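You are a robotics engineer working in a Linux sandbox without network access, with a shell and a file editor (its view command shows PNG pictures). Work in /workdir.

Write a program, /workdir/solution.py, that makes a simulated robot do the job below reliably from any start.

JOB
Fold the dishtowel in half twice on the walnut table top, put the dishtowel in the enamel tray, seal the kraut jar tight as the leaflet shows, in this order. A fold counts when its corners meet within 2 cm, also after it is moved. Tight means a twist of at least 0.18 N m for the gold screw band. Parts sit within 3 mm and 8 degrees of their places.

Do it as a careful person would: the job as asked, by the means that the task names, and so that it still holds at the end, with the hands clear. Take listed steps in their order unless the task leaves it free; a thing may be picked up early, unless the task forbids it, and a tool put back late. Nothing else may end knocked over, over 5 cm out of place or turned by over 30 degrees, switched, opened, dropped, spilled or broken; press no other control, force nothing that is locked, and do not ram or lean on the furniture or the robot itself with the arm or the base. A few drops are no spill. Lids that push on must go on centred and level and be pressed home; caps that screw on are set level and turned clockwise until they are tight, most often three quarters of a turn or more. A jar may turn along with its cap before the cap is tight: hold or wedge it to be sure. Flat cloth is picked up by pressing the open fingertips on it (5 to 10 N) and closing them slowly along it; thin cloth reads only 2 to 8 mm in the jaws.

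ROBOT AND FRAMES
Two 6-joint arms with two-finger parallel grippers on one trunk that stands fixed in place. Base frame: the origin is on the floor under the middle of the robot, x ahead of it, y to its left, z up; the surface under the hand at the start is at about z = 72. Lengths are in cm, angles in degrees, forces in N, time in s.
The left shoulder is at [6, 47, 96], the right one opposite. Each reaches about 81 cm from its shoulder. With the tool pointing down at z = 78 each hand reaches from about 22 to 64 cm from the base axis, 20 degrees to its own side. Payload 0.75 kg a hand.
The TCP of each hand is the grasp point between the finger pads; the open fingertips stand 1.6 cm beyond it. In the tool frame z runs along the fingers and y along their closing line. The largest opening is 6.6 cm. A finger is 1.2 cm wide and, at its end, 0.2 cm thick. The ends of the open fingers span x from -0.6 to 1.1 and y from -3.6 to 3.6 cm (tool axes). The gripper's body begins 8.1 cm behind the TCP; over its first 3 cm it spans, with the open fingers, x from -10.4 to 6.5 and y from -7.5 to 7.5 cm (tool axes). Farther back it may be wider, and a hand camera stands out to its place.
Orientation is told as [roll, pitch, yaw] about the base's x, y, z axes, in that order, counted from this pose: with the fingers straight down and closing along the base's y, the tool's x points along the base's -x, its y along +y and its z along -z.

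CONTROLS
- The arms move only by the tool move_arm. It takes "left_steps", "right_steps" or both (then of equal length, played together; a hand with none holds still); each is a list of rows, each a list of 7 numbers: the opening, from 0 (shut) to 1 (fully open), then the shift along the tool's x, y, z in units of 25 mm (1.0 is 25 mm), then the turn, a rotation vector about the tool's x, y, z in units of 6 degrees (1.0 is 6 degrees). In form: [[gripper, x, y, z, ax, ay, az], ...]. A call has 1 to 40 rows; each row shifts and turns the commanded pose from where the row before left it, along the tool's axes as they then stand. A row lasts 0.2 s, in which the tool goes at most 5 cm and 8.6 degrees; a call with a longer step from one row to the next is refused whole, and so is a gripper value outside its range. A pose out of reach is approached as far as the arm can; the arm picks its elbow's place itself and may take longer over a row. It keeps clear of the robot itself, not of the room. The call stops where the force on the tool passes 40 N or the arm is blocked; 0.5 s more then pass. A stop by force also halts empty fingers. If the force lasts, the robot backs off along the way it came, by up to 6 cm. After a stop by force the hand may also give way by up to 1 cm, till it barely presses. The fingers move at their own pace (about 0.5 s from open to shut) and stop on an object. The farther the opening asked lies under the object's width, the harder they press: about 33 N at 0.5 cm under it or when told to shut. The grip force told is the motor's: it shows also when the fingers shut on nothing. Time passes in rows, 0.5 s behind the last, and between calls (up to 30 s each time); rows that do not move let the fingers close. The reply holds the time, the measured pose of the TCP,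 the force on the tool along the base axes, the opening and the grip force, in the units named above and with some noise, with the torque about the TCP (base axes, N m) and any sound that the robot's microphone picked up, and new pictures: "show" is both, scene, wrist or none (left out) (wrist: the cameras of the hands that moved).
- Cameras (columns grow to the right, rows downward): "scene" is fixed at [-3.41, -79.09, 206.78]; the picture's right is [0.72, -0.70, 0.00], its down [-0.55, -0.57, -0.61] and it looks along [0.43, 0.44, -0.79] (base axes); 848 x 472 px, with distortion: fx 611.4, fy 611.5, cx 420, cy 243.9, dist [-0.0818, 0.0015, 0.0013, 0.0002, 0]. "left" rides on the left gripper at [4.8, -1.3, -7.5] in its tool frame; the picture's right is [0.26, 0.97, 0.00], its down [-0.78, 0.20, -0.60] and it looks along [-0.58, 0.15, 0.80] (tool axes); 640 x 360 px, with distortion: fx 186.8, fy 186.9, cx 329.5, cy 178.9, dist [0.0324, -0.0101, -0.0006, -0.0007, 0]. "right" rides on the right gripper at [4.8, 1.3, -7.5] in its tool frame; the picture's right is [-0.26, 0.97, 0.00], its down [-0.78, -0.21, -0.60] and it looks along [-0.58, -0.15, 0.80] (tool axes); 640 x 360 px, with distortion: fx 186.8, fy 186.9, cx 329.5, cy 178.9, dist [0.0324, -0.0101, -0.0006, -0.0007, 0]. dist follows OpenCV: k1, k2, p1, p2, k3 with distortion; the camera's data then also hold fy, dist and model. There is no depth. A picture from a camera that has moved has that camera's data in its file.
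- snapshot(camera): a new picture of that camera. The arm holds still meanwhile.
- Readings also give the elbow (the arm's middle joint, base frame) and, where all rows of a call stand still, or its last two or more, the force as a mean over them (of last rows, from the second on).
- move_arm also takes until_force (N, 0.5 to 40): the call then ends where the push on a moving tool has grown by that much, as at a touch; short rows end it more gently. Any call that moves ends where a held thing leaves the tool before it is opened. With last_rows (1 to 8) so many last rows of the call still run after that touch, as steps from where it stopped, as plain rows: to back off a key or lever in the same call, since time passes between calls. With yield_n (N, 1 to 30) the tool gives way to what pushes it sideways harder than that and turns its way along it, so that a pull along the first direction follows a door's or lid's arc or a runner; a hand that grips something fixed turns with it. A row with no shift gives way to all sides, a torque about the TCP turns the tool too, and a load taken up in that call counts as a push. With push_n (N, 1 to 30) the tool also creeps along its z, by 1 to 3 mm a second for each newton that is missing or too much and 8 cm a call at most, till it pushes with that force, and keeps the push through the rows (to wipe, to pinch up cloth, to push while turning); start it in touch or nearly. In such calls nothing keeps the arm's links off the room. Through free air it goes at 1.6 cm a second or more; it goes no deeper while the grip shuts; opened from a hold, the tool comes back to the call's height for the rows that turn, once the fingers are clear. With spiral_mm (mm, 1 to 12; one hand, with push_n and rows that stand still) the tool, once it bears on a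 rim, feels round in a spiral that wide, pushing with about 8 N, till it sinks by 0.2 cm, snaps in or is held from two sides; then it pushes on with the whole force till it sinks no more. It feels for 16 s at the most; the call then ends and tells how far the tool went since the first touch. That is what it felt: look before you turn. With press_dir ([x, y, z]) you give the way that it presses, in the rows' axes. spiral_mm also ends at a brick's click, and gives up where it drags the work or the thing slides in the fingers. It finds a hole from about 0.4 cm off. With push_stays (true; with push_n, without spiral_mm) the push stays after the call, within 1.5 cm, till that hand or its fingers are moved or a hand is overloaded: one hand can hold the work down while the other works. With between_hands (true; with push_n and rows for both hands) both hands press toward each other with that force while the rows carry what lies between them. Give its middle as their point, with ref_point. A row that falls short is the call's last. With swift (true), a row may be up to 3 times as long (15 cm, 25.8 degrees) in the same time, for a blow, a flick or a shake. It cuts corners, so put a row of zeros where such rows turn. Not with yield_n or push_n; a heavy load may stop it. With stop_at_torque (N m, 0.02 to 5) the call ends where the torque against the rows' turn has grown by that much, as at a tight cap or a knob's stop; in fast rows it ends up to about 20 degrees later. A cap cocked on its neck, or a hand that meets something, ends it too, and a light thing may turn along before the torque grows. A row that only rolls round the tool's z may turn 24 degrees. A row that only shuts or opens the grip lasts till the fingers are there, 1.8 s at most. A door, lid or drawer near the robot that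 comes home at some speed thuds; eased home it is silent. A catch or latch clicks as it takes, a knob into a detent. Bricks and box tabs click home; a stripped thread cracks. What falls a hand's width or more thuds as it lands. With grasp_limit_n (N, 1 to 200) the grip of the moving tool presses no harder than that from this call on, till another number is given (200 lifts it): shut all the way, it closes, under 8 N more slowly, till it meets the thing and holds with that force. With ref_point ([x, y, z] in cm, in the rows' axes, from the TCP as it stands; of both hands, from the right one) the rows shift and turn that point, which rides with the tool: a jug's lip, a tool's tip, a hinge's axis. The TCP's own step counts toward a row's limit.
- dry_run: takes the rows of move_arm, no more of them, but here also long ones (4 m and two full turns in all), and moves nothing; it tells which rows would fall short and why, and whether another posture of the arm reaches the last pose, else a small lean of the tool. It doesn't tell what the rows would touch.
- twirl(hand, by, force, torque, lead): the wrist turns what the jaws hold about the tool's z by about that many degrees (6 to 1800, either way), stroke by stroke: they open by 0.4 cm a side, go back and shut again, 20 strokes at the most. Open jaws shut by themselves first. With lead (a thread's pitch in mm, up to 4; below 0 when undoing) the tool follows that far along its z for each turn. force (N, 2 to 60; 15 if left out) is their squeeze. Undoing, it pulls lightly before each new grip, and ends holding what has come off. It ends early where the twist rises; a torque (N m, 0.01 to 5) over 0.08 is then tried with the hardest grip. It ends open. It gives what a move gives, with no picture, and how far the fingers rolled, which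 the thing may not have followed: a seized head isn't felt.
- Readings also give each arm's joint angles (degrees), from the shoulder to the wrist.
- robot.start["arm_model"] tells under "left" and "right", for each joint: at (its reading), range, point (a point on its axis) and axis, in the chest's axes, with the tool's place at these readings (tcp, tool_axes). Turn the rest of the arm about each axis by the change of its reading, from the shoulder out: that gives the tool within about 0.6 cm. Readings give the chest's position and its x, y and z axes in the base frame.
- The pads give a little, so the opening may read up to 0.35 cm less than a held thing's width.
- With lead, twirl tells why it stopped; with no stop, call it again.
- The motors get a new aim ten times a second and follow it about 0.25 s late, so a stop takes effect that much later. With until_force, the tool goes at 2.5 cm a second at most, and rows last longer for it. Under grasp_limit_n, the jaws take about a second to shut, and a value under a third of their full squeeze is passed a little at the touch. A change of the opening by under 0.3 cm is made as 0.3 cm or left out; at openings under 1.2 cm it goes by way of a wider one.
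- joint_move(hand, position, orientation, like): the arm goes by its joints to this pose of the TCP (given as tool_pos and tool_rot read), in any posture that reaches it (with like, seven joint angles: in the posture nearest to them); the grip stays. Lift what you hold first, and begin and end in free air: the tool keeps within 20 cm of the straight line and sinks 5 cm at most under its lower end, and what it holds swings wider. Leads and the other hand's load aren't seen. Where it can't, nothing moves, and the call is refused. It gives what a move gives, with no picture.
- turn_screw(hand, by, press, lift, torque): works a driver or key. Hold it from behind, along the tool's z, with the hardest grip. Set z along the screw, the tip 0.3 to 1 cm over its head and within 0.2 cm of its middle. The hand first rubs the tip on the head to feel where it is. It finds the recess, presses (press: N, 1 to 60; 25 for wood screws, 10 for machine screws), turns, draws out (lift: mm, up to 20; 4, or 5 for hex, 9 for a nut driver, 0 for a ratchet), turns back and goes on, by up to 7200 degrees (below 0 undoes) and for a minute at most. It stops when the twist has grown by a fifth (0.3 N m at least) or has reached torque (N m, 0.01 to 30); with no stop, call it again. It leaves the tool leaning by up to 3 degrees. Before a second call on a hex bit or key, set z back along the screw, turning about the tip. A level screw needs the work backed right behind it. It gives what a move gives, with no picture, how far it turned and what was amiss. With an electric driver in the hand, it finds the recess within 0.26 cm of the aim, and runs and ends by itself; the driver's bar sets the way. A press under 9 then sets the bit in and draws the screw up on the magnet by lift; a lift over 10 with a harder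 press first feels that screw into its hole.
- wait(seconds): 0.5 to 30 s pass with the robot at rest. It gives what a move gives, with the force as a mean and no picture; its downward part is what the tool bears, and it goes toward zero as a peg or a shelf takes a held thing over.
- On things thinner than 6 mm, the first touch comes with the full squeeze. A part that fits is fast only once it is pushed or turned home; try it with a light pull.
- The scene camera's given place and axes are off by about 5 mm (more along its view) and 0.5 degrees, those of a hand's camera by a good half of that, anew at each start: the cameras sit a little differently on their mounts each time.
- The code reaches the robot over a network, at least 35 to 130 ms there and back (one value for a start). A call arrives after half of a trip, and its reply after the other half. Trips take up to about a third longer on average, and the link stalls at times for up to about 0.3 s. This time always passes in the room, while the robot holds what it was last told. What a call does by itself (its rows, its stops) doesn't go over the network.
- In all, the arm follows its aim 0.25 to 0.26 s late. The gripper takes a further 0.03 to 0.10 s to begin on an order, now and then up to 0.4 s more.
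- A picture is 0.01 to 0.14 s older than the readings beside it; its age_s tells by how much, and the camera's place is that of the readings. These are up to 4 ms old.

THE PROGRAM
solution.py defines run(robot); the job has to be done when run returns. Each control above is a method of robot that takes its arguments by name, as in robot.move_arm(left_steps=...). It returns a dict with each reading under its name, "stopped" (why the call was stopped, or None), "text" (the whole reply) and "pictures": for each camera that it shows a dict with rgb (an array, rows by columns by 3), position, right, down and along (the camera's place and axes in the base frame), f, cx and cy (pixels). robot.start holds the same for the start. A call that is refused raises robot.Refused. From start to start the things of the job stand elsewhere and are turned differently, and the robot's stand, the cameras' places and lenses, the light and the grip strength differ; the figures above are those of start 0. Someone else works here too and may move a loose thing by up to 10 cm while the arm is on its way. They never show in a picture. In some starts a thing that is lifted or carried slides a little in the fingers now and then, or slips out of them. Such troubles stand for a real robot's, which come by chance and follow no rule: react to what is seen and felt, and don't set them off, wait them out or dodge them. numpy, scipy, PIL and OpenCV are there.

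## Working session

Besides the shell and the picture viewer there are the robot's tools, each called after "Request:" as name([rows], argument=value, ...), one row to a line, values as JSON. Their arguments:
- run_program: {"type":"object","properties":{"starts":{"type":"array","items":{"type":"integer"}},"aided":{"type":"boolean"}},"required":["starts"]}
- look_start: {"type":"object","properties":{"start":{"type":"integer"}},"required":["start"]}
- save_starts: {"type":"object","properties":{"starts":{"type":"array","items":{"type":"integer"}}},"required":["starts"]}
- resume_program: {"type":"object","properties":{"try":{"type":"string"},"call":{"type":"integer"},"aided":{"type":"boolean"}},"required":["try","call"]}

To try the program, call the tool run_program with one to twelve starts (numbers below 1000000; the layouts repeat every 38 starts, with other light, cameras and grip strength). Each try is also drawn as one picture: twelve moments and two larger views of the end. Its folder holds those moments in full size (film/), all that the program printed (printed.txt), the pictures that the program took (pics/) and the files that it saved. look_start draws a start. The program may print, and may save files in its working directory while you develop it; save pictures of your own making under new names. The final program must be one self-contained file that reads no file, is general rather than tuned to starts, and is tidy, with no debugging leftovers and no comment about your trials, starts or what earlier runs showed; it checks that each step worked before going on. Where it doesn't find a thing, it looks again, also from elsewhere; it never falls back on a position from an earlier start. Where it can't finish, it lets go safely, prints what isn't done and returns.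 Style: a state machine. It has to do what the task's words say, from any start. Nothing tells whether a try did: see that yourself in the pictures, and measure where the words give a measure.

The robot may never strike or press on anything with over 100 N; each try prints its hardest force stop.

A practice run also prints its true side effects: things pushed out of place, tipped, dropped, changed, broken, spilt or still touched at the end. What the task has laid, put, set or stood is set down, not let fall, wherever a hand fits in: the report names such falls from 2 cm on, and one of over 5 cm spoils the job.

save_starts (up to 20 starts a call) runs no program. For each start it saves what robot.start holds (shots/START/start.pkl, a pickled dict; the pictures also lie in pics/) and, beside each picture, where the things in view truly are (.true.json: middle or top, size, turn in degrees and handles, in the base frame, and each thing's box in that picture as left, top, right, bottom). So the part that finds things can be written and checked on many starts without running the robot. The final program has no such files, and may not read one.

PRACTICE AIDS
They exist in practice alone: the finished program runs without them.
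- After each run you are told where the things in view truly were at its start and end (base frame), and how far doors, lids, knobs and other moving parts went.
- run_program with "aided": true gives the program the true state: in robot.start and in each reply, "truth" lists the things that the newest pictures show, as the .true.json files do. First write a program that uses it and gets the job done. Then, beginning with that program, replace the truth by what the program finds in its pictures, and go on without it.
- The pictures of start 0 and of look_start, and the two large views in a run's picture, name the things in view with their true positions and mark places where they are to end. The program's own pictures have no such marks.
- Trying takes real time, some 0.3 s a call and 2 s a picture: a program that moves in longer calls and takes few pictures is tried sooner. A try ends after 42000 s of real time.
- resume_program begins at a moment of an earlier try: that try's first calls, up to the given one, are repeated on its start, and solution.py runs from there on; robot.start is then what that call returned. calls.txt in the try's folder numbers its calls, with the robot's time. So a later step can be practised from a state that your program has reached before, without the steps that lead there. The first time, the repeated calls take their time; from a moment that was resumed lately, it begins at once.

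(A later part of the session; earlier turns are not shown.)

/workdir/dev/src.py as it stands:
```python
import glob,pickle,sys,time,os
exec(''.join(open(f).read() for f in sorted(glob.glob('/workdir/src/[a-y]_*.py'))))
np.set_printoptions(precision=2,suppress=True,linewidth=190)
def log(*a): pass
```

Request:
run_program(starts=[0,1,2,3,4,5,7,8,10,11,14,20], aided=true)

```text
start 0: the program ran to its end; ended at 114 s after 36 calls; force stops 0; side effects: kraut towel is still touched; picture: runs/044_start0/film.png
truly, at the start (base frame, cm): dishtowel middle [50.9, -5.1, 72.1], its own corners [[35.7, 15.8, 72.1], [35.7, -24.4, 72.1], [65.5, -25.4, 72.1], [65.4, 14.9, 72.1]], 100% lying open; walnut table top top [64.0, -3.0, 72.0], turned -90.0 degrees; enamel tray top [62.4, -41.7, 72.4], turned -114.0 degrees; kraut jar middle [67.7, 20.4, 77.7], turned 87.0 degrees; stoneware pickle weight middle [48.4, 36.5, 73.0], turned -60.0 degrees; orange jar gasket middle [68.4, 36.6, 74.4], turned -96.0 degrees; white airlock lid middle [50.7, 22.9, 73.0], turned -70.0 degrees; black rubber bung middle [50.1, 29.0, 72.9], turned 98.0 degrees; clear airlock chamber middle [40.1, 34.4, 74.5], turned 155.0 degrees; green airlock bell middle [57.9, 23.4, 73.5], turned -62.0 degrees; gold screw band middle [53.5, 51.2, 72.9], turned 62.0 degrees; red airlock cap middle [41.9, 31.6, 72.8], turned -80.0 degrees
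truly, at the end (base frame, cm): dishtowel middle [38.6, -6.0, 72.4], its own corners [[32.1, 15.1, 72.1], [31.7, -25.1, 72.3], [31.7, -26.0, 72.1], [32.2, 13.4, 72.1]], 48% lying open; walnut table top top [64.0, -3.0, 72.0], turned -90.0 degrees; enamel tray top [62.4, -41.7, 72.4], turned -114.0 degrees; kraut jar middle [67.7, 20.4, 77.7], turned 87.0 degrees; orange jar gasket middle [68.4, 36.6, 74.4], turned -96.0 degrees; white airlock lid middle [50.7, 22.9, 73.0], turned -70.0 degrees; clear airlock chamber middle [40.1, 34.4, 74.5], turned 155.0 degrees; green airlock bell middle [57.9, 23.4, 73.5], turned -62.0 degrees; gold screw band middle [53.5, 51.2, 72.9], turned 62.0 degrees; red airlock cap middle [41.9, 31.6, 72.8], turned -80.0 degrees; enamel tray middle [62.4, -41.7, 73.2], turned -114.0 degrees; airlock parts board middle [62.5, 37.3, 73.5], turned -96.0 degrees; kraut jar leaflet middle [85.0, 5.3, 85.3], turned -86.0 degrees
Not done: fold the dishtowel once; fold it a second time; lay it in the tray; seal the jar

start 1: the program ran to its end; ended at 157 s after 57 calls; force stops 0; side effects: kraut towel is still touched; picture: runs/044_start1/film.png
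truly, at the start (base frame, cm): dishtowel middle [50.9, -5.1, 72.1], its own corners [[35.7, 15.8, 72.1], [35.7, -24.4, 72.1], [65.5, -25.4, 72.1], [65.4, 14.9, 72.1]], 100% lying open; walnut table top top [64.0, -3.0, 72.0], turned -90.0 degrees; enamel tray top [59.1, -40.7, 72.4], turned -93.0 degrees; kraut jar middle [65.4, 22.3, 77.7], turned 76.0 degrees; stoneware pickle weight middle [49.2, 18.4, 73.0], turned -146.0 degrees; orange jar gasket middle [73.1, 33.7, 74.4], turned -105.0 degrees; white airlock lid middle [41.8, 34.9, 73.0], turned 100.0 degrees; black rubber bung middle [59.5, 29.5, 72.9], turned -139.0 degrees; clear airlock chamber middle [34.9, 13.8, 73.7], turned -112.0 degrees; green airlock bell middle [53.3, 38.0, 73.5], turned -29.0 degrees; gold screw band middle [36.8, 20.1, 72.9], turned -94.0 degrees; red airlock cap middle [34.3, 30.8, 72.8], turned -14.0 degrees; airlock parts board middle [67.3, 35.2, 73.5], turned -105.0 degrees
truly, at the end (base frame, cm): dishtowel middle [37.3, -6.9, 72.3], its own corners [[30.4, 13.9, 72.1], [30.2, -25.8, 72.2], [30.4, -26.8, 72.1], [30.4, 12.3, 72.1]], 48% lying open; walnut table top top [64.0, -3.0, 72.0], turned -90.0 degrees; enamel tray top [59.1, -40.7, 72.4], turned -93.0 degrees; kraut jar middle [65.4, 22.3, 77.7], turned 76.0 degrees; stoneware pickle weight middle [49.2, 18.4, 73.0], turned -146.0 degrees; orange jar gasket middle [73.1, 33.7, 74.4], turned -105.0 degrees; white airlock lid middle [41.8, 34.9, 73.0], turned 100.0 degrees; black rubber bung middle [59.5, 29.5, 72.9], turned -139.0 degrees; clear airlock chamber middle [45.4, 46.3, 73.6], turned -154.0 degrees; green airlock bell middle [53.3, 38.0, 73.5], turned -29.0 degrees; gold screw band middle [36.8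, 20.1, 72.9], turned -94.0 degrees; red airlock cap middle [34.3, 30.8, 72.8], turned -14.0 degrees; enamel tray middle [59.1, -40.7, 73.2], turned -93.0 degrees; airlock parts board middle [67.3, 35.2, 73.5], turned -105.0 degrees; kraut jar leaflet middle [87.0, -1.1, 85.3], turned -89.0 degrees
Not done: fold the dishtowel once; fold it a second time; lay it in the tray; seal the jar

start 2: the program ran to its end; ended at 384 s after 160 calls; force stops 0; side effects: none; picture: runs/044_start2/film.png
truly, at the start (base frame, cm): dishtowel middle [43.9, -9.4, 72.1], its own corners [[29.8, 12.3, 72.1], [27.8, -27.9, 72.1], [57.4, -30.4, 72.1], [59.4, 9.8, 72.1]], 100% lying open; walnut table top top [59.0, -8.0, 72.0], turned -90.0 degrees; enamel tray top [50.6, -46.4, 72.4], turned -73.0 degrees; kraut jar middle [61.9, 19.6, 77.7], turned -152.0 degrees; stoneware pickle weight middle [36.6, 20.6, 73.0], turned -141.0 degrees; orange jar gasket middle [62.1, 35.1, 74.4], turned -114.0 degrees; white airlock lid middle [34.6, 28.0, 73.0], turned 180.0 degrees; black rubber bung middle [44.6, 16.0, 72.9], turned -178.0 degrees; clear airlock chamber middle [61.9, 41.9, 74.5], turned 108.0 degrees; green airlock bell middle [39.9, 37.5, 73.5], turned 55.0 degrees; gold screw band middle [45.7, 24.5, 72.9], turned -113.0 degrees; red airlock cap middle [29.9, 17.8, 72.8], turned -28.0 degrees; airlock parts board middle [56.7, 37.5, 73.5], turned -114.0 degrees
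truly, at the end (base frame, cm): dishtowel middle [38.7, -8.9, 72.2], its own corners [[28.0, 13.1, 72.1], [24.0, -26.7, 72.1], [48.9, -30.2, 72.1], [52.6, 9.8, 72.1]], 89% lying open; walnut table top top [59.0, -8.0, 72.0], turned -90.0 degrees; enamel tray top [50.6, -46.4, 72.4], turned -73.0 degrees; kraut jar middle [61.9, 19.6, 77.7], turned -152.0 degrees; stoneware pickle weight middle [36.6, 20.6, 73.0], turned -141.0 degrees; orange jar gasket middle [62.1, 35.1, 74.4], turned -114.0 degrees; white airlock lid middle [34.6, 28.0, 73.0], turned 180.0 degrees; black rubber bung middle [44.6, 16.0, 72.9], turned -178.0 degrees; clear airlock chamber middle [61.9, 41.9, 74.5], turned 108.0 degrees; green airlock bell middle [39.9, 37.5, 73.5], turned 55.0 degrees; gold screw band middle [45.7, 24.5, 72.9], turned -113.0 degrees; red airlock cap middle [29.9, 17.8, 72.8], turned -28.0 degrees; enamel tray middle [50.6, -46.4, 73.2], turned -73.0 degrees; airlock parts board middle [56.7, 37.5, 73.5], turned -114.0 degrees; kraut jar leaflet middle [81.4, 5.7, 85.3], turned -93.0 degrees
pinch_towel: an edge of the towel is not where it should be
pinch_towel: an edge of the towel is not where it should be
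pinch_towel: an edge of the towel is not where it should be
pinch_towel: an edge of the towel is not where it should be
pinch_towel: an edge of the towel is not where it should be
pinch_towel: an edge of the towel is not where it should be
Not done: fold the dishtowel once; fold it a second time; lay it in the tray; seal the jar

start 3: the program ran to its end; ended at 109 s after 35 calls; force stops 0; side effects: kraut towel is still touched; picture: runs/044_start3/film.png
truly, at the start (base frame, cm): dishtowel middle [45.9, -0.1, 72.1], its own corners [[30.7, 20.8, 72.1], [30.7, -19.4, 72.1], [60.5, -20.4, 72.1], [60.4, 19.9, 72.1]], 100% lying open; walnut table top top [59.0, 2.0, 72.0], turned -90.0 degrees; enamel tray top [50.7, -34.0, 72.4], turned -96.0 degrees; kraut jar middle [51.0, 30.5, 77.7], turned 166.0 degrees; stoneware pickle weight middle [61.9, 26.5, 73.0], turned 3.0 degrees; orange jar gasket middle [57.7, 45.5, 74.4], turned -96.0 degrees; white airlock lid middle [37.8, 30.6, 73.0], turned 128.0 degrees; black rubber bung middle [65.6, 43.7, 72.9], turned 84.0 degrees; clear airlock chamber middle [51.9, 51.9, 74.5], turned 129.0 degrees; green airlock bell middle [69.7, 31.0, 73.5], turned -70.0 degrees; gold screw band middle [33.9, 46.8, 72.9], turned -153.0 degrees; red airlock cap middle [29.0, 31.0, 72.8], turned -39.0 degrees; airlock parts board middle [51.7, 46.2, 73.5], turned -96.0 degrees; enamel tray middle [50.7, -34.0, 73.2], turned -96.0 degrees
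truly, at the end (base frame, cm): dishtowel middle [34.1, 4.8, 72.3], its own corners [[27.5, 25.5, 72.1], [27.3, -14.4, 72.3], [27.3, -15.3, 72.1], [29.2, 22.2, 72.1]], 50% lying open; walnut table top top [59.0, 2.0, 72.0], turned -90.0 degrees; kraut jar middle [51.0, 30.5, 77.7], turned 166.0 degrees; stoneware pickle weight middle [61.9, 26.5, 73.0], turned 3.0 degrees; orange jar gasket middle [57.7, 45.5, 74.4], turned -96.0 degrees; white airlock lid middle [37.8, 30.6, 73.0], turned 128.0 degrees; black rubber bung middle [65.6, 43.7, 72.9], turned 84.0 degrees; clear airlock chamber middle [51.9, 51.9, 74.5], turned 129.0 degrees; green airlock bell middle [69.7, 31.0, 73.5], turned -70.0 degrees; gold screw band middle [33.9, 46.8, 72.9], turned -153.0 degrees; red airlock cap middle [29.0, 31.0, 72.8], turned -39.0 degrees; enamel tray middle [50.7, -34.0, 73.2], turned -96.0 degrees; airlock parts board middle [51.7, 46.2, 73.5], turned -96.0 degrees; kraut jar leaflet middle [77.6, 4.2, 85.3], turned -92.0 degrees
Not done: fold the dishtowel once; fold it a second time; lay it in the tray; seal the jar

start 4: the program ran to its end; ended at 110 s after 35 calls; force stops 0; side effects: kraut towel is still touched; picture: runs/044_start4/film.png
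truly, at the start (base frame, cm): dishtowel middle [45.9, -0.1, 72.1], its own corners [[30.7, 20.8, 72.1], [30.7, -19.4, 72.1], [60.5, -20.4, 72.1], [60.4, 19.9, 72.1]], 100% lying open; walnut table top top [59.0, 2.0, 72.0], turned -90.0 degrees; enamel tray top [53.2, -38.2, 72.4], turned -89.0 degrees; kraut jar middle [56.6, 25.5, 77.7], turned -81.0 degrees; stoneware pickle weight middle [52.5, 33.8, 73.0], turned -3.0 degrees; orange jar gasket middle [54.8, 43.5, 74.4], turned -103.0 degrees; white airlock lid middle [45.5, 31.3, 73.0], turned -146.0 degrees; black rubber bung middle [62.1, 48.4, 72.9], turned -80.0 degrees; clear airlock chamber middle [25.9, 31.7, 74.5], turned 35.0 degrees; green airlock bell middle [66.7, 26.1, 73.5], turned 24.0 degrees; gold screw band middle [35.3, 25.6, 72.9], turned -27.0 degrees; red airlock cap middle [34.6, 40.8, 72.8], turned 49.0 degrees; airlock parts board middle [49.0, 44.8, 73.5], turned -103.0 degrees
truly, at the end (base frame, cm): dishtowel middle [34.4, -1.0, 72.4], its own corners [[27.8, 19.8, 72.1], [27.1, -19.6, 72.3], [27.9, -21.1, 72.1], [27.2, 17.9, 72.1]], 50% lying open; walnut table top top [59.0, 2.0, 72.0], turned -90.0 degrees; enamel tray top [53.2, -38.2, 72.4], turned -89.0 degrees; kraut jar middle [56.6, 25.5, 77.7], turned -81.0 degrees; stoneware pickle weight middle [52.5, 33.8, 73.0], turned -3.0 degrees; orange jar gasket middle [54.8, 43.5, 74.4], turned -103.0 degrees; white airlock lid middle [45.5, 31.3, 73.0], turned -146.0 degrees; black rubber bung middle [62.1, 48.4, 72.9], turned -80.0 degrees; clear airlock chamber middle [25.9, 31.7, 74.5], turned 35.0 degrees; green airlock bell middle [66.7, 26.1, 73.5], turned 24.0 degrees; gold screw band middle [35.3, 25.6, 72.9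], turned -27.0 degrees; red airlock cap middle [34.6, 40.8, 72.8], turned 49.0 degrees; enamel tray middle [53.2, -38.2, 73.2], turned -89.0 degrees; airlock parts board middle [49.0, 44.8, 73.5], turned -103.0 degrees; kraut jar leaflet middle [78.2, -3.0, 85.3], turned -98.0 degrees
Not done: fold the dishtowel once; fold it a second time; lay it in the tray; seal the jar

start 5: the program ran to its end; ended at 347 s after 147 calls; force stops 0; side effects: none; picture: runs/044_start5/film.png
truly, at the start (base frame, cm): dishtowel middle [44.2, -0.2, 72.1], its own corners [[28.0, 20.0, 72.1], [29.8, -20.1, 72.1], [59.5, -19.8, 72.1], [57.7, 20.4, 72.1]], 100% lying open; walnut table top top [59.0, 2.0, 72.0], turned -90.0 degrees; kraut jar middle [52.9, 33.0, 77.7], turned -90.0 degrees; stoneware pickle weight middle [45.3, 54.7, 73.0], turned -55.0 degrees; orange jar gasket middle [56.5, 43.0, 74.4], turned -90.0 degrees; white airlock lid middle [66.5, 47.4, 73.0], turned -114.0 degrees; black rubber bung middle [51.9, 49.0, 72.9], turned -23.0 degrees; clear airlock chamber middle [37.5, 26.7, 74.5], turned 41.0 degrees; green airlock bell middle [72.1, 30.7, 73.5], turned 37.0 degrees; gold screw band middle [28.6, 36.0, 72.9], turned 167.0 degrees; red airlock cap middle [40.9, 24.5, 72.8], turned 122.0 degrees; airlock parts board middle [50.5, 43.0, 73.5], turned -90.0 degrees; kraut jar leaflet middle [75.6, -0.2, 85.3], turned -83.0 degrees
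truly, at the end (base frame, cm): dishtowel middle [35.3, -0.5, 71.8], its own corners [[22.3, 20.6, 69.0], [22.1, -19.3, 68.3], [49.0, -21.0, 72.1], [50.0, 19.1, 72.1]], 95% lying open; walnut table top top [59.0, 2.0, 72.0], turned -90.0 degrees; enamel tray top [56.0, -38.0, 72.4], turned -95.0 degrees; kraut jar middle [52.9, 33.0, 77.7], turned -90.0 degrees; stoneware pickle weight middle [45.3, 54.7, 73.0], turned -55.0 degrees; orange jar gasket middle [56.5, 43.0, 74.4], turned -90.0 degrees; white airlock lid middle [66.5, 47.4, 73.0], turned -114.0 degrees; black rubber bung middle [51.9, 49.0, 72.9], turned -23.0 degrees; clear airlock chamber middle [37.5, 26.7, 74.5], turned 41.0 degrees; green airlock bell middle [72.1, 30.7, 73.5], turned 37.0 degrees; gold screw band middle [28.6, 36.0, 72.9], turned 167.0 degrees; red airlock cap middle [40.9, 24.5, 72.8], turned 122.0 degrees; airlock parts board middle [50.5, 43.0, 73.5], turned -90.0 degrees; enamel tray middle [56.0, -38.0, 73.2], turned -95.0 degrees
pinch_towel: an edge of the towel is not where it should be
pinch_towel: an edge of the towel is not where it should be
pinch_towel: an edge of the towel is not where it should be
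pinch_towel: an edge of the towel is not where it should be
pinch_towel: an edge of the towel is not where it should be
smooth_towel: the towel is not where it was
Not done: fold the dishtowel once; fold it a second time; lay it in the tray; seal the jar

start 7: the program ran to its end; ended at 110 s after 35 calls; force stops 0; side effects: kraut towel is still touched; picture: runs/044_start7/film.png
truly, at the start (base frame, cm): dishtowel middle [43.4, 0.2, 72.1], its own corners [[28.6, 21.4, 72.1], [27.9, -18.8, 72.1], [57.6, -20.4, 72.1], [58.2, 19.9, 72.1]], 100% lying open; walnut table top top [59.0, 2.0, 72.0], turned -90.0 degrees; enamel tray top [50.2, -39.2, 72.4], turned -117.0 degrees; kraut jar middle [49.4, 30.0, 77.7], turned -2.0 degrees; stoneware pickle weight middle [69.2, 40.2, 73.0], turned -7.0 degrees; orange jar gasket middle [56.4, 45.1, 74.4], turned -78.0 degrees; white airlock lid middle [38.8, 27.2, 73.0], turned -108.0 degrees; black rubber bung middle [53.3, 35.7, 73.1], turned 38.0 degrees; clear airlock chamber middle [31.0, 42.7, 74.5], turned 58.0 degrees; green airlock bell middle [27.3, 33.3, 73.5], turned 139.0 degrees; gold screw band middle [28.1, 26.1, 72.9], turned -152.0 degrees; red airlock cap middle [67.7, 29.9, 72.8], turned 64.0 degrees; airlock parts board middle [50.5, 43.9, 73.5], turned -78.0 degrees; enamel tray middle [50.2, -39.2, 73.2], turned -117.0 degrees
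truly, at the end (base frame, cm): dishtowel middle [32.6, -2.7, 72.3], its own corners [[25.9, 18.3, 72.1], [25.4, -21.7, 72.2], [25.6, -22.6, 72.1], [26.4, 16.8, 72.1]], 48% lying open; walnut table top top [59.0, 2.0, 72.0], turned -90.0 degrees; enamel tray top [50.2, -39.2, 72.4], turned -117.0 degrees; kraut jar middle [49.4, 30.0, 77.7], turned -2.0 degrees; stoneware pickle weight middle [69.2, 40.2, 73.0], turned -7.0 degrees; orange jar gasket middle [56.4, 45.1, 74.4], turned -78.0 degrees; clear airlock chamber middle [31.0, 42.7, 74.5], turned 58.0 degrees; gold screw band middle [28.1, 26.1, 72.9], turned -152.0 degrees; red airlock cap middle [67.7, 29.9, 72.8], turned 64.0 degrees; enamel tray middle [50.2, -39.2, 73.2], turned -117.0 degrees; airlock parts board middle [50.5, 43.9, 73.5], turned -78.0 degrees; kraut jar leaflet middle [78.2, 2.7, 85.3], turned -82.0 degrees
Not done: fold the dishtowel once; fold it a second time; lay it in the tray; seal the jar

start 8: the program ran to its end; ended at 117 s after 37 calls; force stops 0; side effects: kraut towel is still touched; picture: runs/044_start8/film.png
truly, at the start (base frame, cm): dishtowel middle [49.3, -11.0, 72.1], its own corners [[34.2, 10.0, 72.1], [34.0, -30.2, 72.1], [63.7, -31.4, 72.1], [63.9, 8.9, 72.1]], 100% lying open; walnut table top top [59.0, -8.0, 72.0], turned -90.0 degrees; enamel tray top [54.5, -47.2, 72.4], turned -83.0 degrees; kraut jar middle [61.6, 20.3, 77.7], turned -163.0 degrees; stoneware pickle weight middle [46.2, 12.3, 73.0], turned 179.0 degrees; orange jar gasket middle [55.8, 32.6, 74.4], turned -105.0 degrees; white airlock lid middle [42.7, 21.4, 73.0], turned 8.0 degrees; black rubber bung middle [63.4, 37.8, 72.9], turned -95.0 degrees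; clear airlock chamber middle [50.7, 22.5, 74.5], turned -55.0 degrees; green airlock bell middle [37.1, 28.3, 73.5], turned 4.0 degrees; gold screw band middle [31.1, 16.8, 72.9], turned 168.0 degrees; red airlock cap middle [28.7, 33.8, 72.8], turned 116.0 degrees; airlock parts board middle [50.0, 34.1, 73.5], turned -105.0 degrees
truly, at the end (base frame, cm): dishtowel middle [35.3, -12.2, 72.4], its own corners [[28.2, 8.5, 72.1], [28.1, -30.7, 72.1], [31.9, -32.0, 72.1], [31.3, 3.1, 72.1]], 47% lying open; walnut table top top [59.0, -8.0, 72.0], turned -90.0 degrees; enamel tray top [54.5, -47.2, 72.4], turned -83.0 degrees; kraut jar middle [61.6, 20.3, 77.7], turned -163.0 degrees; stoneware pickle weight middle [46.2, 12.3, 73.0], turned 179.0 degrees; orange jar gasket middle [55.8, 32.6, 74.4], turned -105.0 degrees; clear airlock chamber middle [50.7, 22.5, 74.5], turned -55.0 degrees; green airlock bell middle [37.1, 28.3, 73.5], turned 4.0 degrees; gold screw band middle [31.1, 16.8, 72.9], turned 168.0 degrees; red airlock cap middle [28.7, 33.8, 72.8], turned 116.0 degrees; enamel tray middle [54.5, -47.2, 73.2], turned -83.0 degrees; airlock parts board middle [50.0, 34.1, 73.5], turned -105.0 degrees; kraut jar leaflet middle [81.4, -7.8, 85.3], turned -87.0 degrees
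Not done: fold the dishtowel once; fold it a second time; lay it in the tray; seal the jar

start 10: the program ran to its end; ended at 246 s after 99 calls; force stops 0; side effects: none; picture: runs/044_start10/film.png
truly, at the start (base frame, cm): dishtowel middle [45.9, -10.1, 72.1], its own corners [[30.7, 10.8, 72.1], [30.7, -29.4, 72.1], [60.5, -30.4, 72.1], [60.4, 9.9, 72.1]], 100% lying open; walnut table top top [59.0, -8.0, 72.0], turned -90.0 degrees; enamel tray top [50.4, -49.0, 72.4], turned -66.0 degrees; kraut jar middle [44.1, 16.7, 77.7], turned -30.0 degrees; stoneware pickle weight middle [53.8, 22.5, 73.0], turned 139.0 degrees; orange jar gasket middle [59.9, 33.3, 74.4], turned -89.0 degrees; white airlock lid middle [26.7, 32.0, 73.0], turned 91.0 degrees; black rubber bung middle [58.6, 40.2, 72.9], turned 90.0 degrees; clear airlock chamber middle [39.6, 26.2, 74.5], turned -128.0 degrees; green airlock bell middle [62.0, 44.8, 73.5], turned 84.0 degrees; gold screw band middle [31.3, 17.8, 72.9], turned 173.0 degrees; red airlock cap middle [35.8, 36.4, 72.8], turned -174.0 degrees; airlock parts board middle [53.9, 33.2, 73.5], turned -89.0 degrees
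truly, at the end (base frame, cm): dishtowel middle [35.9, -12.2, 71.9], its own corners [[22.0, 9.2, 70.9], [22.4, -30.8, 68.5], [49.3, -33.0, 72.1], [51.1, 7.1, 72.1]], 98% lying open; walnut table top top [59.0, -8.0, 72.0], turned -90.0 degrees; enamel tray top [50.4, -49.0, 72.4], turned -66.0 degrees; kraut jar middle [44.1, 16.7, 77.7], turned -30.0 degrees; stoneware pickle weight middle [53.8, 22.5, 73.0], turned 139.0 degrees; orange jar gasket middle [59.9, 33.3, 74.4], turned -89.0 degrees; white airlock lid middle [26.7, 32.0, 73.0], turned 91.0 degrees; black rubber bung middle [58.6, 40.2, 72.9], turned 90.0 degrees; clear airlock chamber middle [39.6, 26.2, 74.5], turned -128.0 degrees; green airlock bell middle [62.0, 44.8, 73.5], turned 84.0 degrees; gold screw band middle [31.3, 17.8, 72.9], turned 173.0 degrees; red airlock cap middle [35.8, 36.4, 72.8], turned -174.0 degrees; enamel tray middle [50.4, -49.0, 73.2], turned -66.0 degrees; airlock parts board middle [53.9, 33.2, 73.5], turned -89.0 degrees; kraut jar leaflet middle [81.3, -2.4, 85.3], turned -92.0 degrees
pinch_towel: an edge of the towel is not where it should be
pinch_towel: an edge of the towel is not where it should be
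reach_towel: the towel is not where it was
reach_towel: the towel is not where it was
reach_towel: the towel is not where it was
reach_towel: the towel is not where it was
Not done: fold the dishtowel once; fold it a second time; lay it in the tray; seal the jar

start 11: the program ran to its end; ended at 174 s after 69 calls; force stops 0; side effects: kraut towel is still touched; picture: runs/044_start11/film.png
truly, at the start (base frame, cm): dishtowel middle [40.9, -5.1, 72.1], its own corners [[25.7, 15.8, 72.1], [25.7, -24.4, 72.1], [55.5, -25.4, 72.1], [55.4, 14.9, 72.1]], 100% lying open; walnut table top top [54.0, -3.0, 72.0], turned -90.0 degrees; enamel tray top [53.4, -42.0, 72.4], turned -64.0 degrees; kraut jar middle [50.2, 23.0, 77.7], turned -82.0 degrees; stoneware pickle weight middle [34.5, 34.6, 73.0], turned -134.0 degrees; orange jar gasket middle [59.2, 39.2, 74.4], turned -124.0 degrees; white airlock lid middle [30.5, 24.7, 73.0], turned 24.0 degrees; black rubber bung middle [32.7, 16.5, 72.9], turned 171.0 degrees; clear airlock chamber middle [44.3, 17.7, 73.6], turned 1.0 degrees; green airlock bell middle [60.6, 24.2, 73.5], turned -45.0 degrees; gold screw band middle [36.4, 43.7, 72.9], turned 162.0 degrees; red airlock cap middle [37.3, 21.2, 72.8], turned 2.0 degrees; kraut jar leaflet middle [74.2, -0.6, 85.3], turned -94.0 degrees; airlock parts board middle [54.3, 42.5, 73.5], turned -124.0 degrees
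truly, at the end (base frame, cm): dishtowel middle [32.8, -5.9, 72.5], its own corners [[25.9, 15.0, 72.1], [25.3, -24.8, 72.2], [25.9, -26.0, 72.1], [29.8, 13.1, 72.1]], 48% lying open; walnut table top top [54.0, -3.0, 72.0], turned -90.0 degrees; enamel tray top [53.4, -42.0, 72.4], turned -64.0 degrees; kraut jar middle [50.2, 23.0, 77.7], turned -82.0 degrees; stoneware pickle weight middle [34.5, 34.6, 73.0], turned -134.0 degrees; orange jar gasket middle [59.2, 39.2, 74.4], turned -124.0 degrees; white airlock lid middle [30.7, 26.6, 73.0], turned 24.0 degrees; black rubber bung middle [32.1, 20.1, 72.9], turned -154.0 degrees; clear airlock chamber middle [29.3, 22.7, 73.8], turned -19.0 degrees; green airlock bell middle [60.6, 24.2, 73.5], turned -45.0 degrees; gold screw band middle [36.4, 43.7, 72.9], turned 162.0 degrees; red airlock cap middle [37.3, 21.2, 72.8], turned 2.0 degrees; enamel tray middle [53.4, -42.0, 73.2], turned -64.0 degrees; kraut jar leaflet middle [74.2, -0.6, 85.3], turned -94.0 degrees; airlock parts board middle [54.3, 42.5, 73.5], turned -124.0 degrees
Not done: fold the dishtowel once; fold it a second time; lay it in the tray; seal the jar

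start 14: the program ran to its end; ended at 104 s after 35 calls; force stops 0; side effects: kraut towel is still touched; picture: runs/044_start14/film.png
truly, at the start (base frame, cm): dishtowel middle [47.4, -1.5, 72.1], its own corners [[32.1, 19.4, 72.1], [32.1, -20.8, 72.1], [61.8, -21.8, 72.1], [61.8, 18.4, 72.1]], 100% lying open; walnut table top top [59.0, 2.0, 72.0], turned -90.0 degrees; enamel tray top [54.0, -38.2, 72.4], turned -117.0 degrees; kraut jar middle [50.1, 29.1, 77.7], turned -71.0 degrees; stoneware pickle weight middle [67.7, 33.8, 73.0], turned -110.0 degrees; orange jar gasket middle [56.5, 43.0, 74.4], turned -90.0 degrees; white airlock lid middle [60.8, 32.5, 73.0], turned 98.0 degrees; black rubber bung middle [62.9, 40.4, 72.9], turned -159.0 degrees; clear airlock chamber middle [26.3, 29.6, 74.5], turned 118.0 degrees; green airlock bell middle [36.7, 33.7, 73.5], turned 156.0 degrees; gold screw band middle [55.5, 55.7, 72.9], turned -122.0 degrees; red airlock cap middle [37.7, 24.5, 72.8], turned -49.0 degrees; airlock parts board middle [50.5, 43.0, 73.5], turned -90.0 degrees
truly, at the end (base frame, cm): dishtowel middle [34.3, -4.4, 72.4], its own corners [[28.1, 16.7, 72.1], [27.1, -23.3, 72.3], [27.1, -24.5, 72.1], [28.1, 15.0, 72.1]], 49% lying open; walnut table top top [59.0, 2.0, 72.0], turned -90.0 degrees; enamel tray top [54.0, -38.2, 72.4], turned -117.0 degrees; kraut jar middle [50.1, 29.1, 77.7], turned -71.0 degrees; stoneware pickle weight middle [67.7, 33.8, 73.0], turned -110.0 degrees; orange jar gasket middle [56.5, 43.0, 74.4], turned -90.0 degrees; white airlock lid middle [60.8, 32.5, 73.0], turned 98.0 degrees; black rubber bung middle [62.9, 40.4, 72.9], turned -159.0 degrees; clear airlock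 chamber middle [26.3, 29.6, 74.5], turned 118.0 degrees; green airlock bell middle [36.7, 33.7, 73.5], turned 156.0 degrees; gold screw band middle [55.5, 55.7, 72.9], turned -122.0 degrees; red airlock cap middle [37.7, 24.5, 72.8], turned -49.0 degrees; enamel tray middle [54.0, -38.2, 73.2], turned -117.0 degrees; airlock parts board middle [50.5, 43.0, 73.5], turned -90.0 degrees; kraut jar leaflet middle [79.4, 4.9, 85.3], turned -91.0 degrees
Not done: fold the dishtowel once; fold it a second time; lay it in the tray; seal the jar

start 20: the program ran to its end; ended at 381 s after 161 calls; force stops 0; side effects: none; picture: runs/044_start20/film.png
truly, at the start (base frame, cm): dishtowel middle [45.9, 4.9, 72.1], its own corners [[30.7, 25.8, 72.1], [30.7, -14.4, 72.1], [60.5, -15.4, 72.1], [60.4, 24.9, 72.1]], 100% lying open; walnut table top top [59.0, 7.0, 72.0], turned -90.0 degrees; enamel tray top [45.9, -32.4, 72.4], turned -106.0 degrees; kraut jar middle [59.3, 31.0, 77.7], turned -170.0 degrees; stoneware pickle weight middle [44.7, 38.5, 73.0], turned 80.0 degrees; orange jar gasket middle [56.5, 52.2, 74.4], turned -81.0 degrees; white airlock lid middle [45.5, 30.6, 73.0], turned -162.0 degrees; black rubber bung middle [66.3, 49.0, 72.9], turned -157.0 degrees; clear airlock chamber middle [47.7, 53.7, 75.5], turned -105.0 degrees; green airlock bell middle [52.8, 42.5, 73.5], turned -118.0 degrees; gold screw band middle [32.0, 38.6, 72.9], turned -81.0 degrees; red airlock cap middle [34.1, 49.6, 72.8], turned 153.0 degrees; airlock parts board middle [50.6, 51.3, 73.5], turned -81.0 degrees; enamel tray middle [45.9, -32.4, 73.2], turned -106.0 degrees
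truly, at the end (base frame, cm): dishtowel middle [36.7, 4.3, 72.2], its own corners [[26.0, 26.3, 72.1], [22.2, -13.7, 71.4], [46.9, -16.9, 72.1], [50.7, 23.1, 72.1]], 89% lying open; walnut table top top [59.0, 7.0, 72.0], turned -90.0 degrees; kraut jar middle [59.3, 31.0, 77.7], turned -170.0 degrees; stoneware pickle weight middle [44.7, 38.5, 73.0], turned 80.0 degrees; orange jar gasket middle [56.5, 52.2, 74.4], turned -81.0 degrees; white airlock lid middle [45.5, 30.6, 73.0], turned -162.0 degrees; black rubber bung middle [66.3, 49.0, 72.9], turned -157.0 degrees; clear airlock chamber middle [47.7, 53.7, 75.5], turned -105.0 degrees; green airlock bell middle [52.8, 42.5, 73.5], turned -118.0 degrees; gold screw band middle [32.0, 38.6, 72.9], turned -81.0 degrees; red airlock cap middle [34.1, 49.6, 72.8], turned 153.0 degrees; enamel tray middle [45.9, -32.4, 73.2], turned -106.0 degrees; airlock parts board middle [50.6, 51.3, 73.5], turned -81.0 degrees; kraut jar leaflet middle [75.5, 20.9, 85.3], turned -90.0 degrees
pinch_towel: an edge of the towel is not where it should be
pinch_towel: an edge of the towel is not where it should be
pinch_towel: an edge of the towel is not where it should be
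pinch_towel: an edge of the towel is not where it should be
pinch_towel: an edge of the towel is not where it should be
pinch_towel: an edge of the towel is not where it should be
Not done: fold the dishtowel once; fold it a second time; lay it in the tray; seal the jar
```

```bash
cd /workdir; for s in 0 1 3 4 7 8 11 14; do echo "== $s"; grep -E "TRIAL|hems|TROUBLE" runs/044_start$s/log.txt | sed 's/^\[[^]]*\] //; s/TRIAL //' | cut -c1-120; done; for s in 2 5 10 20; do echo "== $s"; grep -E "hems|TROUBLE" runs/044_start$s/log.txt | head -3| cut -c1-120; done
```

```text
== 0
hems near [2.46 2.15] far [2.36 2.25]
first L [1.4 0.4] R [0.8 0.2] c0 [21.1 12.8] hang None None [0.2, 0.2]
same L [1.4 0.1] R [0.9 0.1] c0 [21.1 12.5] hang [2.3 1.5] [19.   0.6] [0.2, 0.2]
shallow L [1.5 0.2] R [0.8 0. ] c0 [21.1 12.5] hang [2.  0.9] [19.2  1.1] [0.2, 0.2]
diag L [1.3 0.2] R [0.9 0. ] c0 [21.1 12.6] hang [1.9 0.5] [19.3  1.2] [0.2, 0.2]
up L [ 1.6 -0.3] R [1.2 0.2] c0 [21.  12.3] hang [1.3 2.7] [20.3  0.2] [0.2, 0.2]
down L [3.3 2.2] R [0.7 0. ] c0 [21.1 12.9] hang [3.2 3.8] [17.6 -1.9] [0.2, 0.2]
toe L [3.2 2.1] R [0.7 0.1] c0 [21.2 12.6] hang [4. 4.] [17.2 -1.5] [0.2, 0.2]
heel L [3.3 1.8] R [1. 0.] c0 [21.1 12.5] hang [3.5 0.6] [17.4 -0.9] [0.2, 0.2]
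slack L [1.4 0.5] R [1.2 0. ] c0 [21.3 12.3] hang [4.1 2.2] [17.  -1.1] [0.2, 0.2]
low L [1.7 0.2] R [0.9 0. ] c0 [21.4 12.4] hang [3.  2.5] [18.4 -0.8] [0.2, 0.2]
== 1
hems near [2.42 2.  ] far [2.24 2.05]
first L [1.4 0.3] R [0.8 0.3] c0 [20.9 12.5] hang None None [0.2, 0.2]
shallow L [1.4 0.2] R [0.7 0.3] c0 [20.9 12.3] hang [2.3 0. ] [18.8  1.5] [0.2, 0.2]
diag L [1.3 0.1] R [0.8 0.1] c0 [20.9 12.4] hang [2.2 0.2] [18.8  1.2] [0.2, 0.2]
up L [ 1.5 -0.4] R [1.2 0.3] c0 [20.8 12.1] hang [1.1 2.3] [20.4  0.4] [0.2, 0.2]
down L [1.3 0.6] R [0.7 0.2] c0 [21.  12.6] hang [3.3 3.6] [17.4 -2.2] [0.2, 0.2]
toe L [1.3 0.6] R [0.7 0.1] c0 [21.  12.7] hang [2.5 0.7] [18.5  1.7] [0.2, 0.2]
heel L [ 1.6 -0.1] R [1.  0.2] c0 [20.9 12.4] hang [2.1 0. ] [18.8  0.2] [0.2, 0.2]
slack L [1.3 0.4] R [1.2 0.1] c0 [21.1 12.5] hang [2.7 0.7] [18.5  0.5] [0.2, 0.2]
low L [1.5 0.1] R [1.  0.2] c0 [20.8 12.5] hang [ 2.2 -0.5] [18.9  0.8] [0.2, 0.2]
same L [1.6 0. ] R [1.  0.2] c0 [20.9 12.5] hang [ 2.3 -0.3] [18.8  1.6] [0.2, 0.2]
== 3
hems near [2.77 2.11] far [2.65 2.59]
first L [1.9 0.2] R [0.6 0.4] c0 [20.6 12.7] hang None None [0.19, 0.19]
up L [ 1.5 -0.3] R [1.1 0.4] c0 [20.6 12.2] hang [1.5 0.9] [19.8  0.6] [0.19, 0.21]
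down L [4.1 1.9] R [0.6 0.6] c0 [20.5 12.7] hang [2.6 0.8] [17.5  0.1] [0.19, 0.21]
toe L [4. 2.] R [0.7 0.2] c0 [20.5 12.8] hang [3.5 1.4] [16.6  0.2] [0.19, 0.19]
heel L [3.5 1.6] R [1.  0.2] c0 [20.6 12.3] hang [3.4 1. ] [17.2 -0.3] [0.19, 0.19]
slack L [3.3 1.7] R [1.1 0. ] c0 [20.8 12.3] hang [4.3 2. ] [16.4 -0.2] [0.19, 0.19]
low L [2.4 3.9] R [0.9 0.1] c0 [19.9 12.6] hang [2.3 3. ] [18.4 -1. ] [0.19, 0.19]
same L [3.4 1.6] R [0.9 0.1] c0 [20.5 12.4] hang [2.5 2.2] [18.  -0.1] [0.19, 0.19]
shallow L [3.4 1.6] R [0.9 0. ] c0 [20.6 12.4] hang [3.3 1.5] [17.3  0.4] [0.19, 0.19]
diag L [3.3 1.7] R [0.9 0. ] c0 [20.5 12.5] hang [3.6 1.2] [17.  0.] [0.19, 0.19]
== 4
hems near [2.43 2.13] far [2.38 2.12]
first L [ 2.2 -0.1] R [1.  0.9] c0 [21.  12.8] hang None None [0.21, 0.21]
down L [1.6 0.4] R [1.  0.7] c0 [20.9 12.9] hang [3.3 3.8] [17.  -2.1] [0.21, 0.21]
toe L [1.3 0.5] R [1.1 0.7] c0 [20.8 12.9] hang [2.1 2.8] [18.6  0. ] [0.21, 0.21]
heel L [1.7 0.1] R [0.7 0.1] c0 [20.6 13. ] hang [2.1 0.3] [18.6  0.4] [0.21, 0.21]
slack L [1.4 0.3] R [1.1 0. ] c0 [20.9 12.9] hang [2.5 1.1] [18.3  0.3] [0.21, 0.21]
low L [1.7 0. ] R [0.8 0. ] c0 [21.  12.6] hang [2.3 1.3] [18.5 -0.1] [0.21, 0.21]
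same L [1.7 0.1] R [1.1 0.7] c0 [20.9 12.9] hang [2.4 0.9] [18.5  0.9] [0.21, 0.21]
shallow L [ 1.8 -0.1] R [0.9 0. ] c0 [20.9 12.7] hang [2.4 0.9] [18.4  1. ] [0.21, 0.21]
diag L [ 1.8 -0.1] R [0.8 0. ] c0 [21.  12.7] hang [2.4 0.9] [18.5  0.7] [0.21, 0.21]
up L [ 1.9 -0.6] R [1.5 0.8] c0 [20.8 12.2] hang [1.6 2.1] [19.7  0.5] [0.21, 0.21]
== 7
hems near [2.52 1.93] far [2.35 2.08]
first L [1.4 0.5] R [0.9 0. ] c0 [21.1 12.7] hang None None [0.2, 0.2]
heel L [1.5 0. ] R [1. 0.] c0 [21.1 12.3] hang [2. 0.] [18.9  0.4] [0.2, 0.2]
slack L [1.6 0.2] R [1.1 0. ] c0 [21.4 12.3] hang [2.7 0.5] [18.5  1.1] [0.2, 0.2]
low L [1.7 0. ] R [1.1 0.1] c0 [21.1 12.4] hang [ 2.3 -0.1] [18.8  1.2] [0.2, 0.2]
same L [1.7 0.1] R [1.  0.2] c0 [21.2 12.5] hang [2.3 0.2] [18.9  1.3] [0.2, 0.2]
shallow L [1.6 0.1] R [1.  0.1] c0 [21.1 12.5] hang [2.2 0.4] [18.8  1.2] [0.2, 0.2]
diag L [1.6 0.1] R [1.  0.1] c0 [21.1 12.4] hang [2.3 0.1] [18.7  1.1] [0.2, 0.2]
up L [ 1.7 -0.5] R [1.3 0.2] c0 [21.1 12. ] hang [1.8 1.9] [19.9  0.1] [0.2, 0.2]
down L [1.5 0.5] R [0.7 0.1] c0 [21.1 12.6] hang [3.5 3.5] [17.2 -1.8] [0.2, 0.2]
toe L [1.5 0.4] R [0.9 0.2] c0 [21.2 12.7] hang [2.3 0.8] [18.6  1.6] [0.2, 0.2]
== 8
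hems near [2.69 1.98] far [2.  1.6]
first L [1.7 0.3] R [1.1 0.7] c0 [20.5 13.3] hang None None [0.24, 0.26]
slack L [5.7 3.1] R [1.4 0.3] c0 [20.9 13. ] hang [2.  1.5] [18.6 -0.4] [0.24, 0.24]
low L [3.9 2.2] R [0.9 3.8] c0 [20.2 13.4] hang [3.6 2.5] [17.2 -1.2] [0.24, 0.24]
same L [3.9 1.7] R [0.9 3.8] c0 [20.4 13.4] hang [4.1 2.2] [16.6  0.2] [0.24, 0.24]
shallow L [3.7 1.7] R [1.  0.3] c0 [20.6 13.2] hang [4.2 1.5] [16.5  0.4] [0.24, 0.24]
diag L [3.7 1.7] R [1.  3.7] c0 [20.3 13.4] hang [4.4 1.5] [16.4 -0.1] [0.24, 0.24]
up L [3.6 1.8] R [1.  3.7] c0 [20.3 13.5] hang [3.8 1.7] [17.5 -0.6] [0.24, 0.24]
down L [5.4 3.2] R [1.1 3.7] c0 [20.3 13.5] hang [5.  2.8] [15.6 -1.5] [0.24, 0.24]
toe L [5.6 3.3] R [1.1 3.8] c0 [20.3 13.4] hang [4.8 1.9] [15.8 -0.5] [0.24, 0.24]
heel L [5.4 3.1] R [1.3 3.8] c0 [20.4 13.3] hang [4.4 1.1] [16.2 -0.4] [0.24, 0.24]
== 11
hems near [2.36 2.3 ] far [2.54 2.32]
first L [1.5 0.5] R [0.9 0.6] c0 [21.1 12.5] hang None None [0.22, 0.19]
same L [1.6 0.5] R [0.9 0.5] c0 [21.2 12.5] hang [1.8 0.9] [19.1  0.8] [0.22, 0.19]
shallow L [1.7 0.2] R [1.1 0.6] c0 [21.2 12.4] hang [1.7 0.4] [19.2  0.9] [0.22, 0.19]
diag L [1.3 0.6] R [1.1 0.6] c0 [21.1 12.4] hang [1.8 0.6] [19.2  0.8] [0.22, 0.19]
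up L [ 1.5 -0.8] R [1.6 0.9] c0 [21.4 11.1] hang [1.5 0.6] [20.1  0.5] [0.22, 0.22]
down L [1.3 0.6] R [1.1 0.5] c0 [21.1 12.6] hang [2.4 3.3] [18.3 -1.3] [0.22, 0.22]
toe L [1.4 0.5] R [1.2 0.8] c0 [21.1 12.6] hang [1.7 3. ] [19.2 -0. ] [0.22, 0.22]
heel L [1.6 0.3] R [1.3 0.7] c0 [21.1 12.5] hang [1.7 0.4] [19.2 -0.3] [0.22, 0.22]
slack L [1.8 0.5] R [1.6 0.8] c0 [21.3 12.4] hang [2.5 2.3] [18.6 -0.6] [0.22, 0.22]
low L [1.9 3.9] R [1.2 0.6] c0 [21.  12.6] hang [1.9 1.4] [19.1  0.6] [0.22, 0.19]
== 14
hems near [2.73 2.41] far [2.57 2.97]
first L [1.9 0.1] R [1.3 0.9] c0 [21.1 12.4] hang None None [0.22, 0.22]
shallow L [1.6 0.2] R [1.1 0. ] c0 [21.  12.3] hang [1.8 0.4] [19.   1.2] [0.22, 0.22]
diag L [1.5 0.2] R [1.1 0. ] c0 [21.  12.3] hang [1.7 0.3] [19.1  1.1] [0.22, 0.22]
up L [ 1.5 -0.3] R [1.5 0.2] c0 [21.2 11.7] hang [1.6 1.8] [19.8 -0.3] [0.22, 0.22]
down L [1.3 0.8] R [1. 0.] c0 [21.1 12.4] hang [2.6 3.3] [17.9 -1.3] [0.22, 0.22]
toe L [1.5 0.6] R [1. 0.] c0 [21.1 12.5] hang [1.9 2. ] [18.8  0.4] [0.22, 0.22]
heel L [1.6 0.1] R [1.3 0. ] c0 [21.1 12.1] hang [1.7 0.1] [18.7 -0.8] [0.22, 0.22]
slack L [3.4 1.8] R [1.5 0.1] c0 [21.3 12. ] hang [2.7 1.8] [17.8 -1.4] [0.22, 0.22]
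low L [3.8 1.6] R [1.1 0.1] c0 [21.1 12.2] hang [2.6 2.9] [18.2 -0.8] [0.22, 0.22]
same L [1.7 0. ] R [1.2 0. ] c0 [21.3 11.9] hang [2.9 1. ] [17.9  0.3] [0.22, 0.22]
== 2
[12 t31] TROUBLE pinch_towel an edge of the towel is not where it should be 
[41 t101] TROUBLE pinch_towel an edge of the towel is not where it should be 
[70 t172] TROUBLE pinch_towel an edge of the towel is not where it should be 
== 5
[11 t30] TROUBLE pinch_towel an edge of the towel is not where it should be 
[39 t98] TROUBLE pinch_towel an edge of the towel is not where it should be 
[67 t165] TROUBLE pinch_towel an edge of the towel is not where it should be 
== 10
[15 t42] TROUBLE pinch_towel an edge of the towel is not where it should be 
[45 t112] TROUBLE pinch_towel an edge of the towel is not where it should be 
[67 t166] TROUBLE reach_towel the towel is not where it was 
== 20
[11 t30] TROUBLE pinch_towel an edge of the towel is not where it should be 
[40 t100] TROUBLE pinch_towel an edge of the towel is not where it should be 
[69 t169] TROUBLE pinch_towel an edge of the towel is not where it should be 
```

```bash
cd /workdir; ls runs/044_start11; grep -v TRIAL runs/044_start11/log.txt | cut -c1-190 | head -40; cat dev/data.py; sed -n '/^def from_above/,/^def /p' src/b_view.py
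```

```text
cal.pkl
calls.txt
film
film.png
kept.pkl
log.pkl
log.txt
pics
printed.txt
solution.py
[0 t0] STATE cached
[0 t0] STATE parts
[2 t5] STATE make_room
[2 t5] clearing chamber 0.3
[6 t22] low look chamber [44.3 17.7 73.5] lean 91 m0.62 err [-0.03 -0.03 -0.07] T90
[11 t28] at grasp 0.04 [-2.23 -0.01 -0.36] [ 1.5 -0.7 -2. ]
[12 t29] gripped 3.12
[13 t31] load [-2.28  0.11 -0.33] [ 0.86 -0.    0.51] merit 0.53 w 3.12 chamber [44.4 17.7 75.1] lean 91 m0.53 err [-0.04 -0.09 -0.11] T90
[14 t34] load [-2.34  0.14 -0.27] [0.86 0.   0.51] merit 0.42 w 3.12 chamber [29.3 22.1 75.4] lean 91 m0.42 err [-0.07 -0.28 -0.16] T89
[21 t42] STATE make_room
[21 t42] clearing bung 0.7
[25 t55] low look bung [32.7 16.4 73. ] lean 65 m0.80 err [ 0.01 -0.1   0.1 ] T65
[28 t59] at grasp 0.05 [-1.25  0.02  2.5 ] [ 3.1 -2.2 -1.6]
[29 t61] gripped 1.61
[30 t62] load [-1.28 -0.01  2.49] [ 0.57 -0.   -0.82] merit 0.4 w 1.54 bung [32.6 16.6 74.5] lean 65 m0.40 err [-0.13  0.06  0.03] T67
[31 t66] load [-1.3  -0.02  2.49] [ 0.58 -0.   -0.82] merit 0.32 w 1.54 bung [32.2 20.2 74.5] lean 1 m0.32 err [-0.08 -0.21  0.07] T2
[37 t74] STATE make_room
[37 t74] plan [0. 0.] [0, 0] [32.5  -6.18] 90 4.9 2
[37 t74] STATE reach_towel
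[39 t82] flat err [ 0.3  -0.36] -0.2 40.2 29.8
[39 t82] STATE pinch_towel
[46 t96] hems near [2.36 2.3 ] far [2.54 2.32]
[46 t96] STATE trials
[49 t106] laid [1.6 1.1] c0(+21.3,+6.5,0.1) c3(+19.8,+6.0,0.1) c2(-19.7,+6.5,0.1) c1(-18.8,+7.1,0.2)
[51 t106] breadths [12.88 13.06]
exec(open('/workdir/dev/src.py').read())
NAMES=dict(weight='stoneware pickle weight',gasket='orange jar gasket',lid='white airlock lid',band='gold screw band',bung='black rubber bung',chamber='clear airlock chamber',bell='green airlock bell',cap='red airlock cap',jar='kraut jar',board='airlock parts board',tray='enamel tray',towel='dishtowel',leaflet='kraut jar leaflet',table='walnut table top')
SURVEYS={s:f'/workdir/runs/020_start{s}' for s in(0,1,2,7,9,11,15,18,20,22,29,34)}; SURVEYS.update({s:f'/workdir/runs/013_start{s}' for s in(6,8,10,13)}); SURVEYS.update({s:f'/workdir/runs/009_start{s}' for s in(3,4,5,14)})
def load(d,upto=None,cal=None):
    L=pickle.load(open(d+'/log.pkl','rb')); s=int(d.split('start')[-1].split('_')[0]); arms=[Arm(n,L[0][2]) for n in('left','right')]
    f=d+'/cal.pkl' if os.path.exists(d+'/cal.pkl') else f'/workdir/dev/cal/{s}.pkl'
    for a,c in zip(arms,pickle.load(open(f,'rb'))): a.offsets,a.sag,a.mount=c
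    views=[];T={}
    for i,e in enumerate(L[:upto]):
        r=e[2]
        for t in r.get('truth') or []: T[t['name']]=t
        if 'left_tool_pos' in r:
            for a in arms: a.read(r)
        for a in arms:
            if a.name in (r.get('pictures') or {}): v=View(r['pictures'][a.name],a); v.call=i; v.T={k:T[n] for k,n in NAMES.items() if n in T}; views.append(v)
    for a in arms:
        if any(v.arm is a for v in views): balance_white(a,views[:30])
    return arms,views,{k:T[n] for k,n in NAMES.items() if n in T}
def draw(v,bodies,c=None,r=60,k=4,others=()):
    p=v.project(bodies[0].middle if c is None else c); M=np.array([[-k,0,k*(r+p[0])],[0,-k,k*(r+p[1])]],float)
    im=cv2.warpAffine(v.rgb,M,(int(2*r*k),int(2*r*k)),flags=cv2.INTER_CUBIC)
    for b in bodies:
        P=b.edges(v,list(bodies)+list(others))[0]
        for q in v.project(P)@M[:,:2].T+M[:,2]: cv2.circle(im,(int(round(q[0])),int(round(q[1]))),1,(255,0,255),-1)
    return im[...,::-1]
def sheet(ims,n=4,f='v/a.png'):
    ims=list(ims); ims+=[ims[0]*0]*(-len(ims)%n); cv2.imwrite(f,np.vstack([np.hstack(ims[i:i+n]) for i in range(0,len(ims),n)]))
def profile(pairs,r1,z0,z1,st=.02,others=()):
    """pairs: (body, view). mean edginess over (r,z) on the half facing the eye and the far half"""
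    R=np.arange(.1,r1,st);Z=np.arange(z1,z0,-st); acc=np.zeros((2,len(Z),len(R))); n=acc*0
    for b,v in pairs:
        f=unit(np.cross(b.axis,np.cross(v.eye-b.foot,b.axis))); s=np.cross(b.axis,f)
        for th in np.arange(0,6.28,.2):
            P=b.foot+Z[:,None,None]*b.axis+R[None,:,None]*(np.cos(th)*f+np.sin(th)*s); px,nn=v.normals(P,np.cos(th)*s-np.sin(th)*f)
            ok=v.shows(px); k=int(np.cos(th)<0); e=v.edginess(px,nn); acc[k]+=np.minimum(e/(1-e),5)*ok; n[k]+=ok
    return acc/(n+1),R,Z
def show_profile(pairs,r1,z0,z1,st=.02,k=2):
    A,R,Z=profile(pairs,r1,z0,z1,st); A=A/A.max((1,2),keepdims=True); im=np.stack([A[0],(A[0]*A[1])**.5,A[1]],-1)**1.5
    im=cv2.resize((im*255).astype(np.uint8),None,fx=k,fy=k,interpolation=cv2.INTER_CUBIC)
    for ring in pairs[0][0].rings:
        for r in ring[:2]:
            for z in ring[2:]: cv2.circle(im,(int(((r-.1)/st+.5)*k),int(((z1-z)/st+.5)*k)),3,(0,255,255),1)
    return im
def from_above(views, points, material):
    """How much the views agree that the points are of this material, and how well they are seen."""
    total, seen = np.zeros((2,) + points.shape[:-1])
    for view in views:
        pixels, reach = view.project(points), view.eye - points
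        weight = view.shows(pixels) * np.maximum(unit(reach)[..., 2], 0) ** 2 * 20 / norm(reach)
        total += weight * view.sample(pixels, view.likeness(material))
        seen += weight
    return total / (seen + 1e-3), seen


def feature_tracks(views):
```

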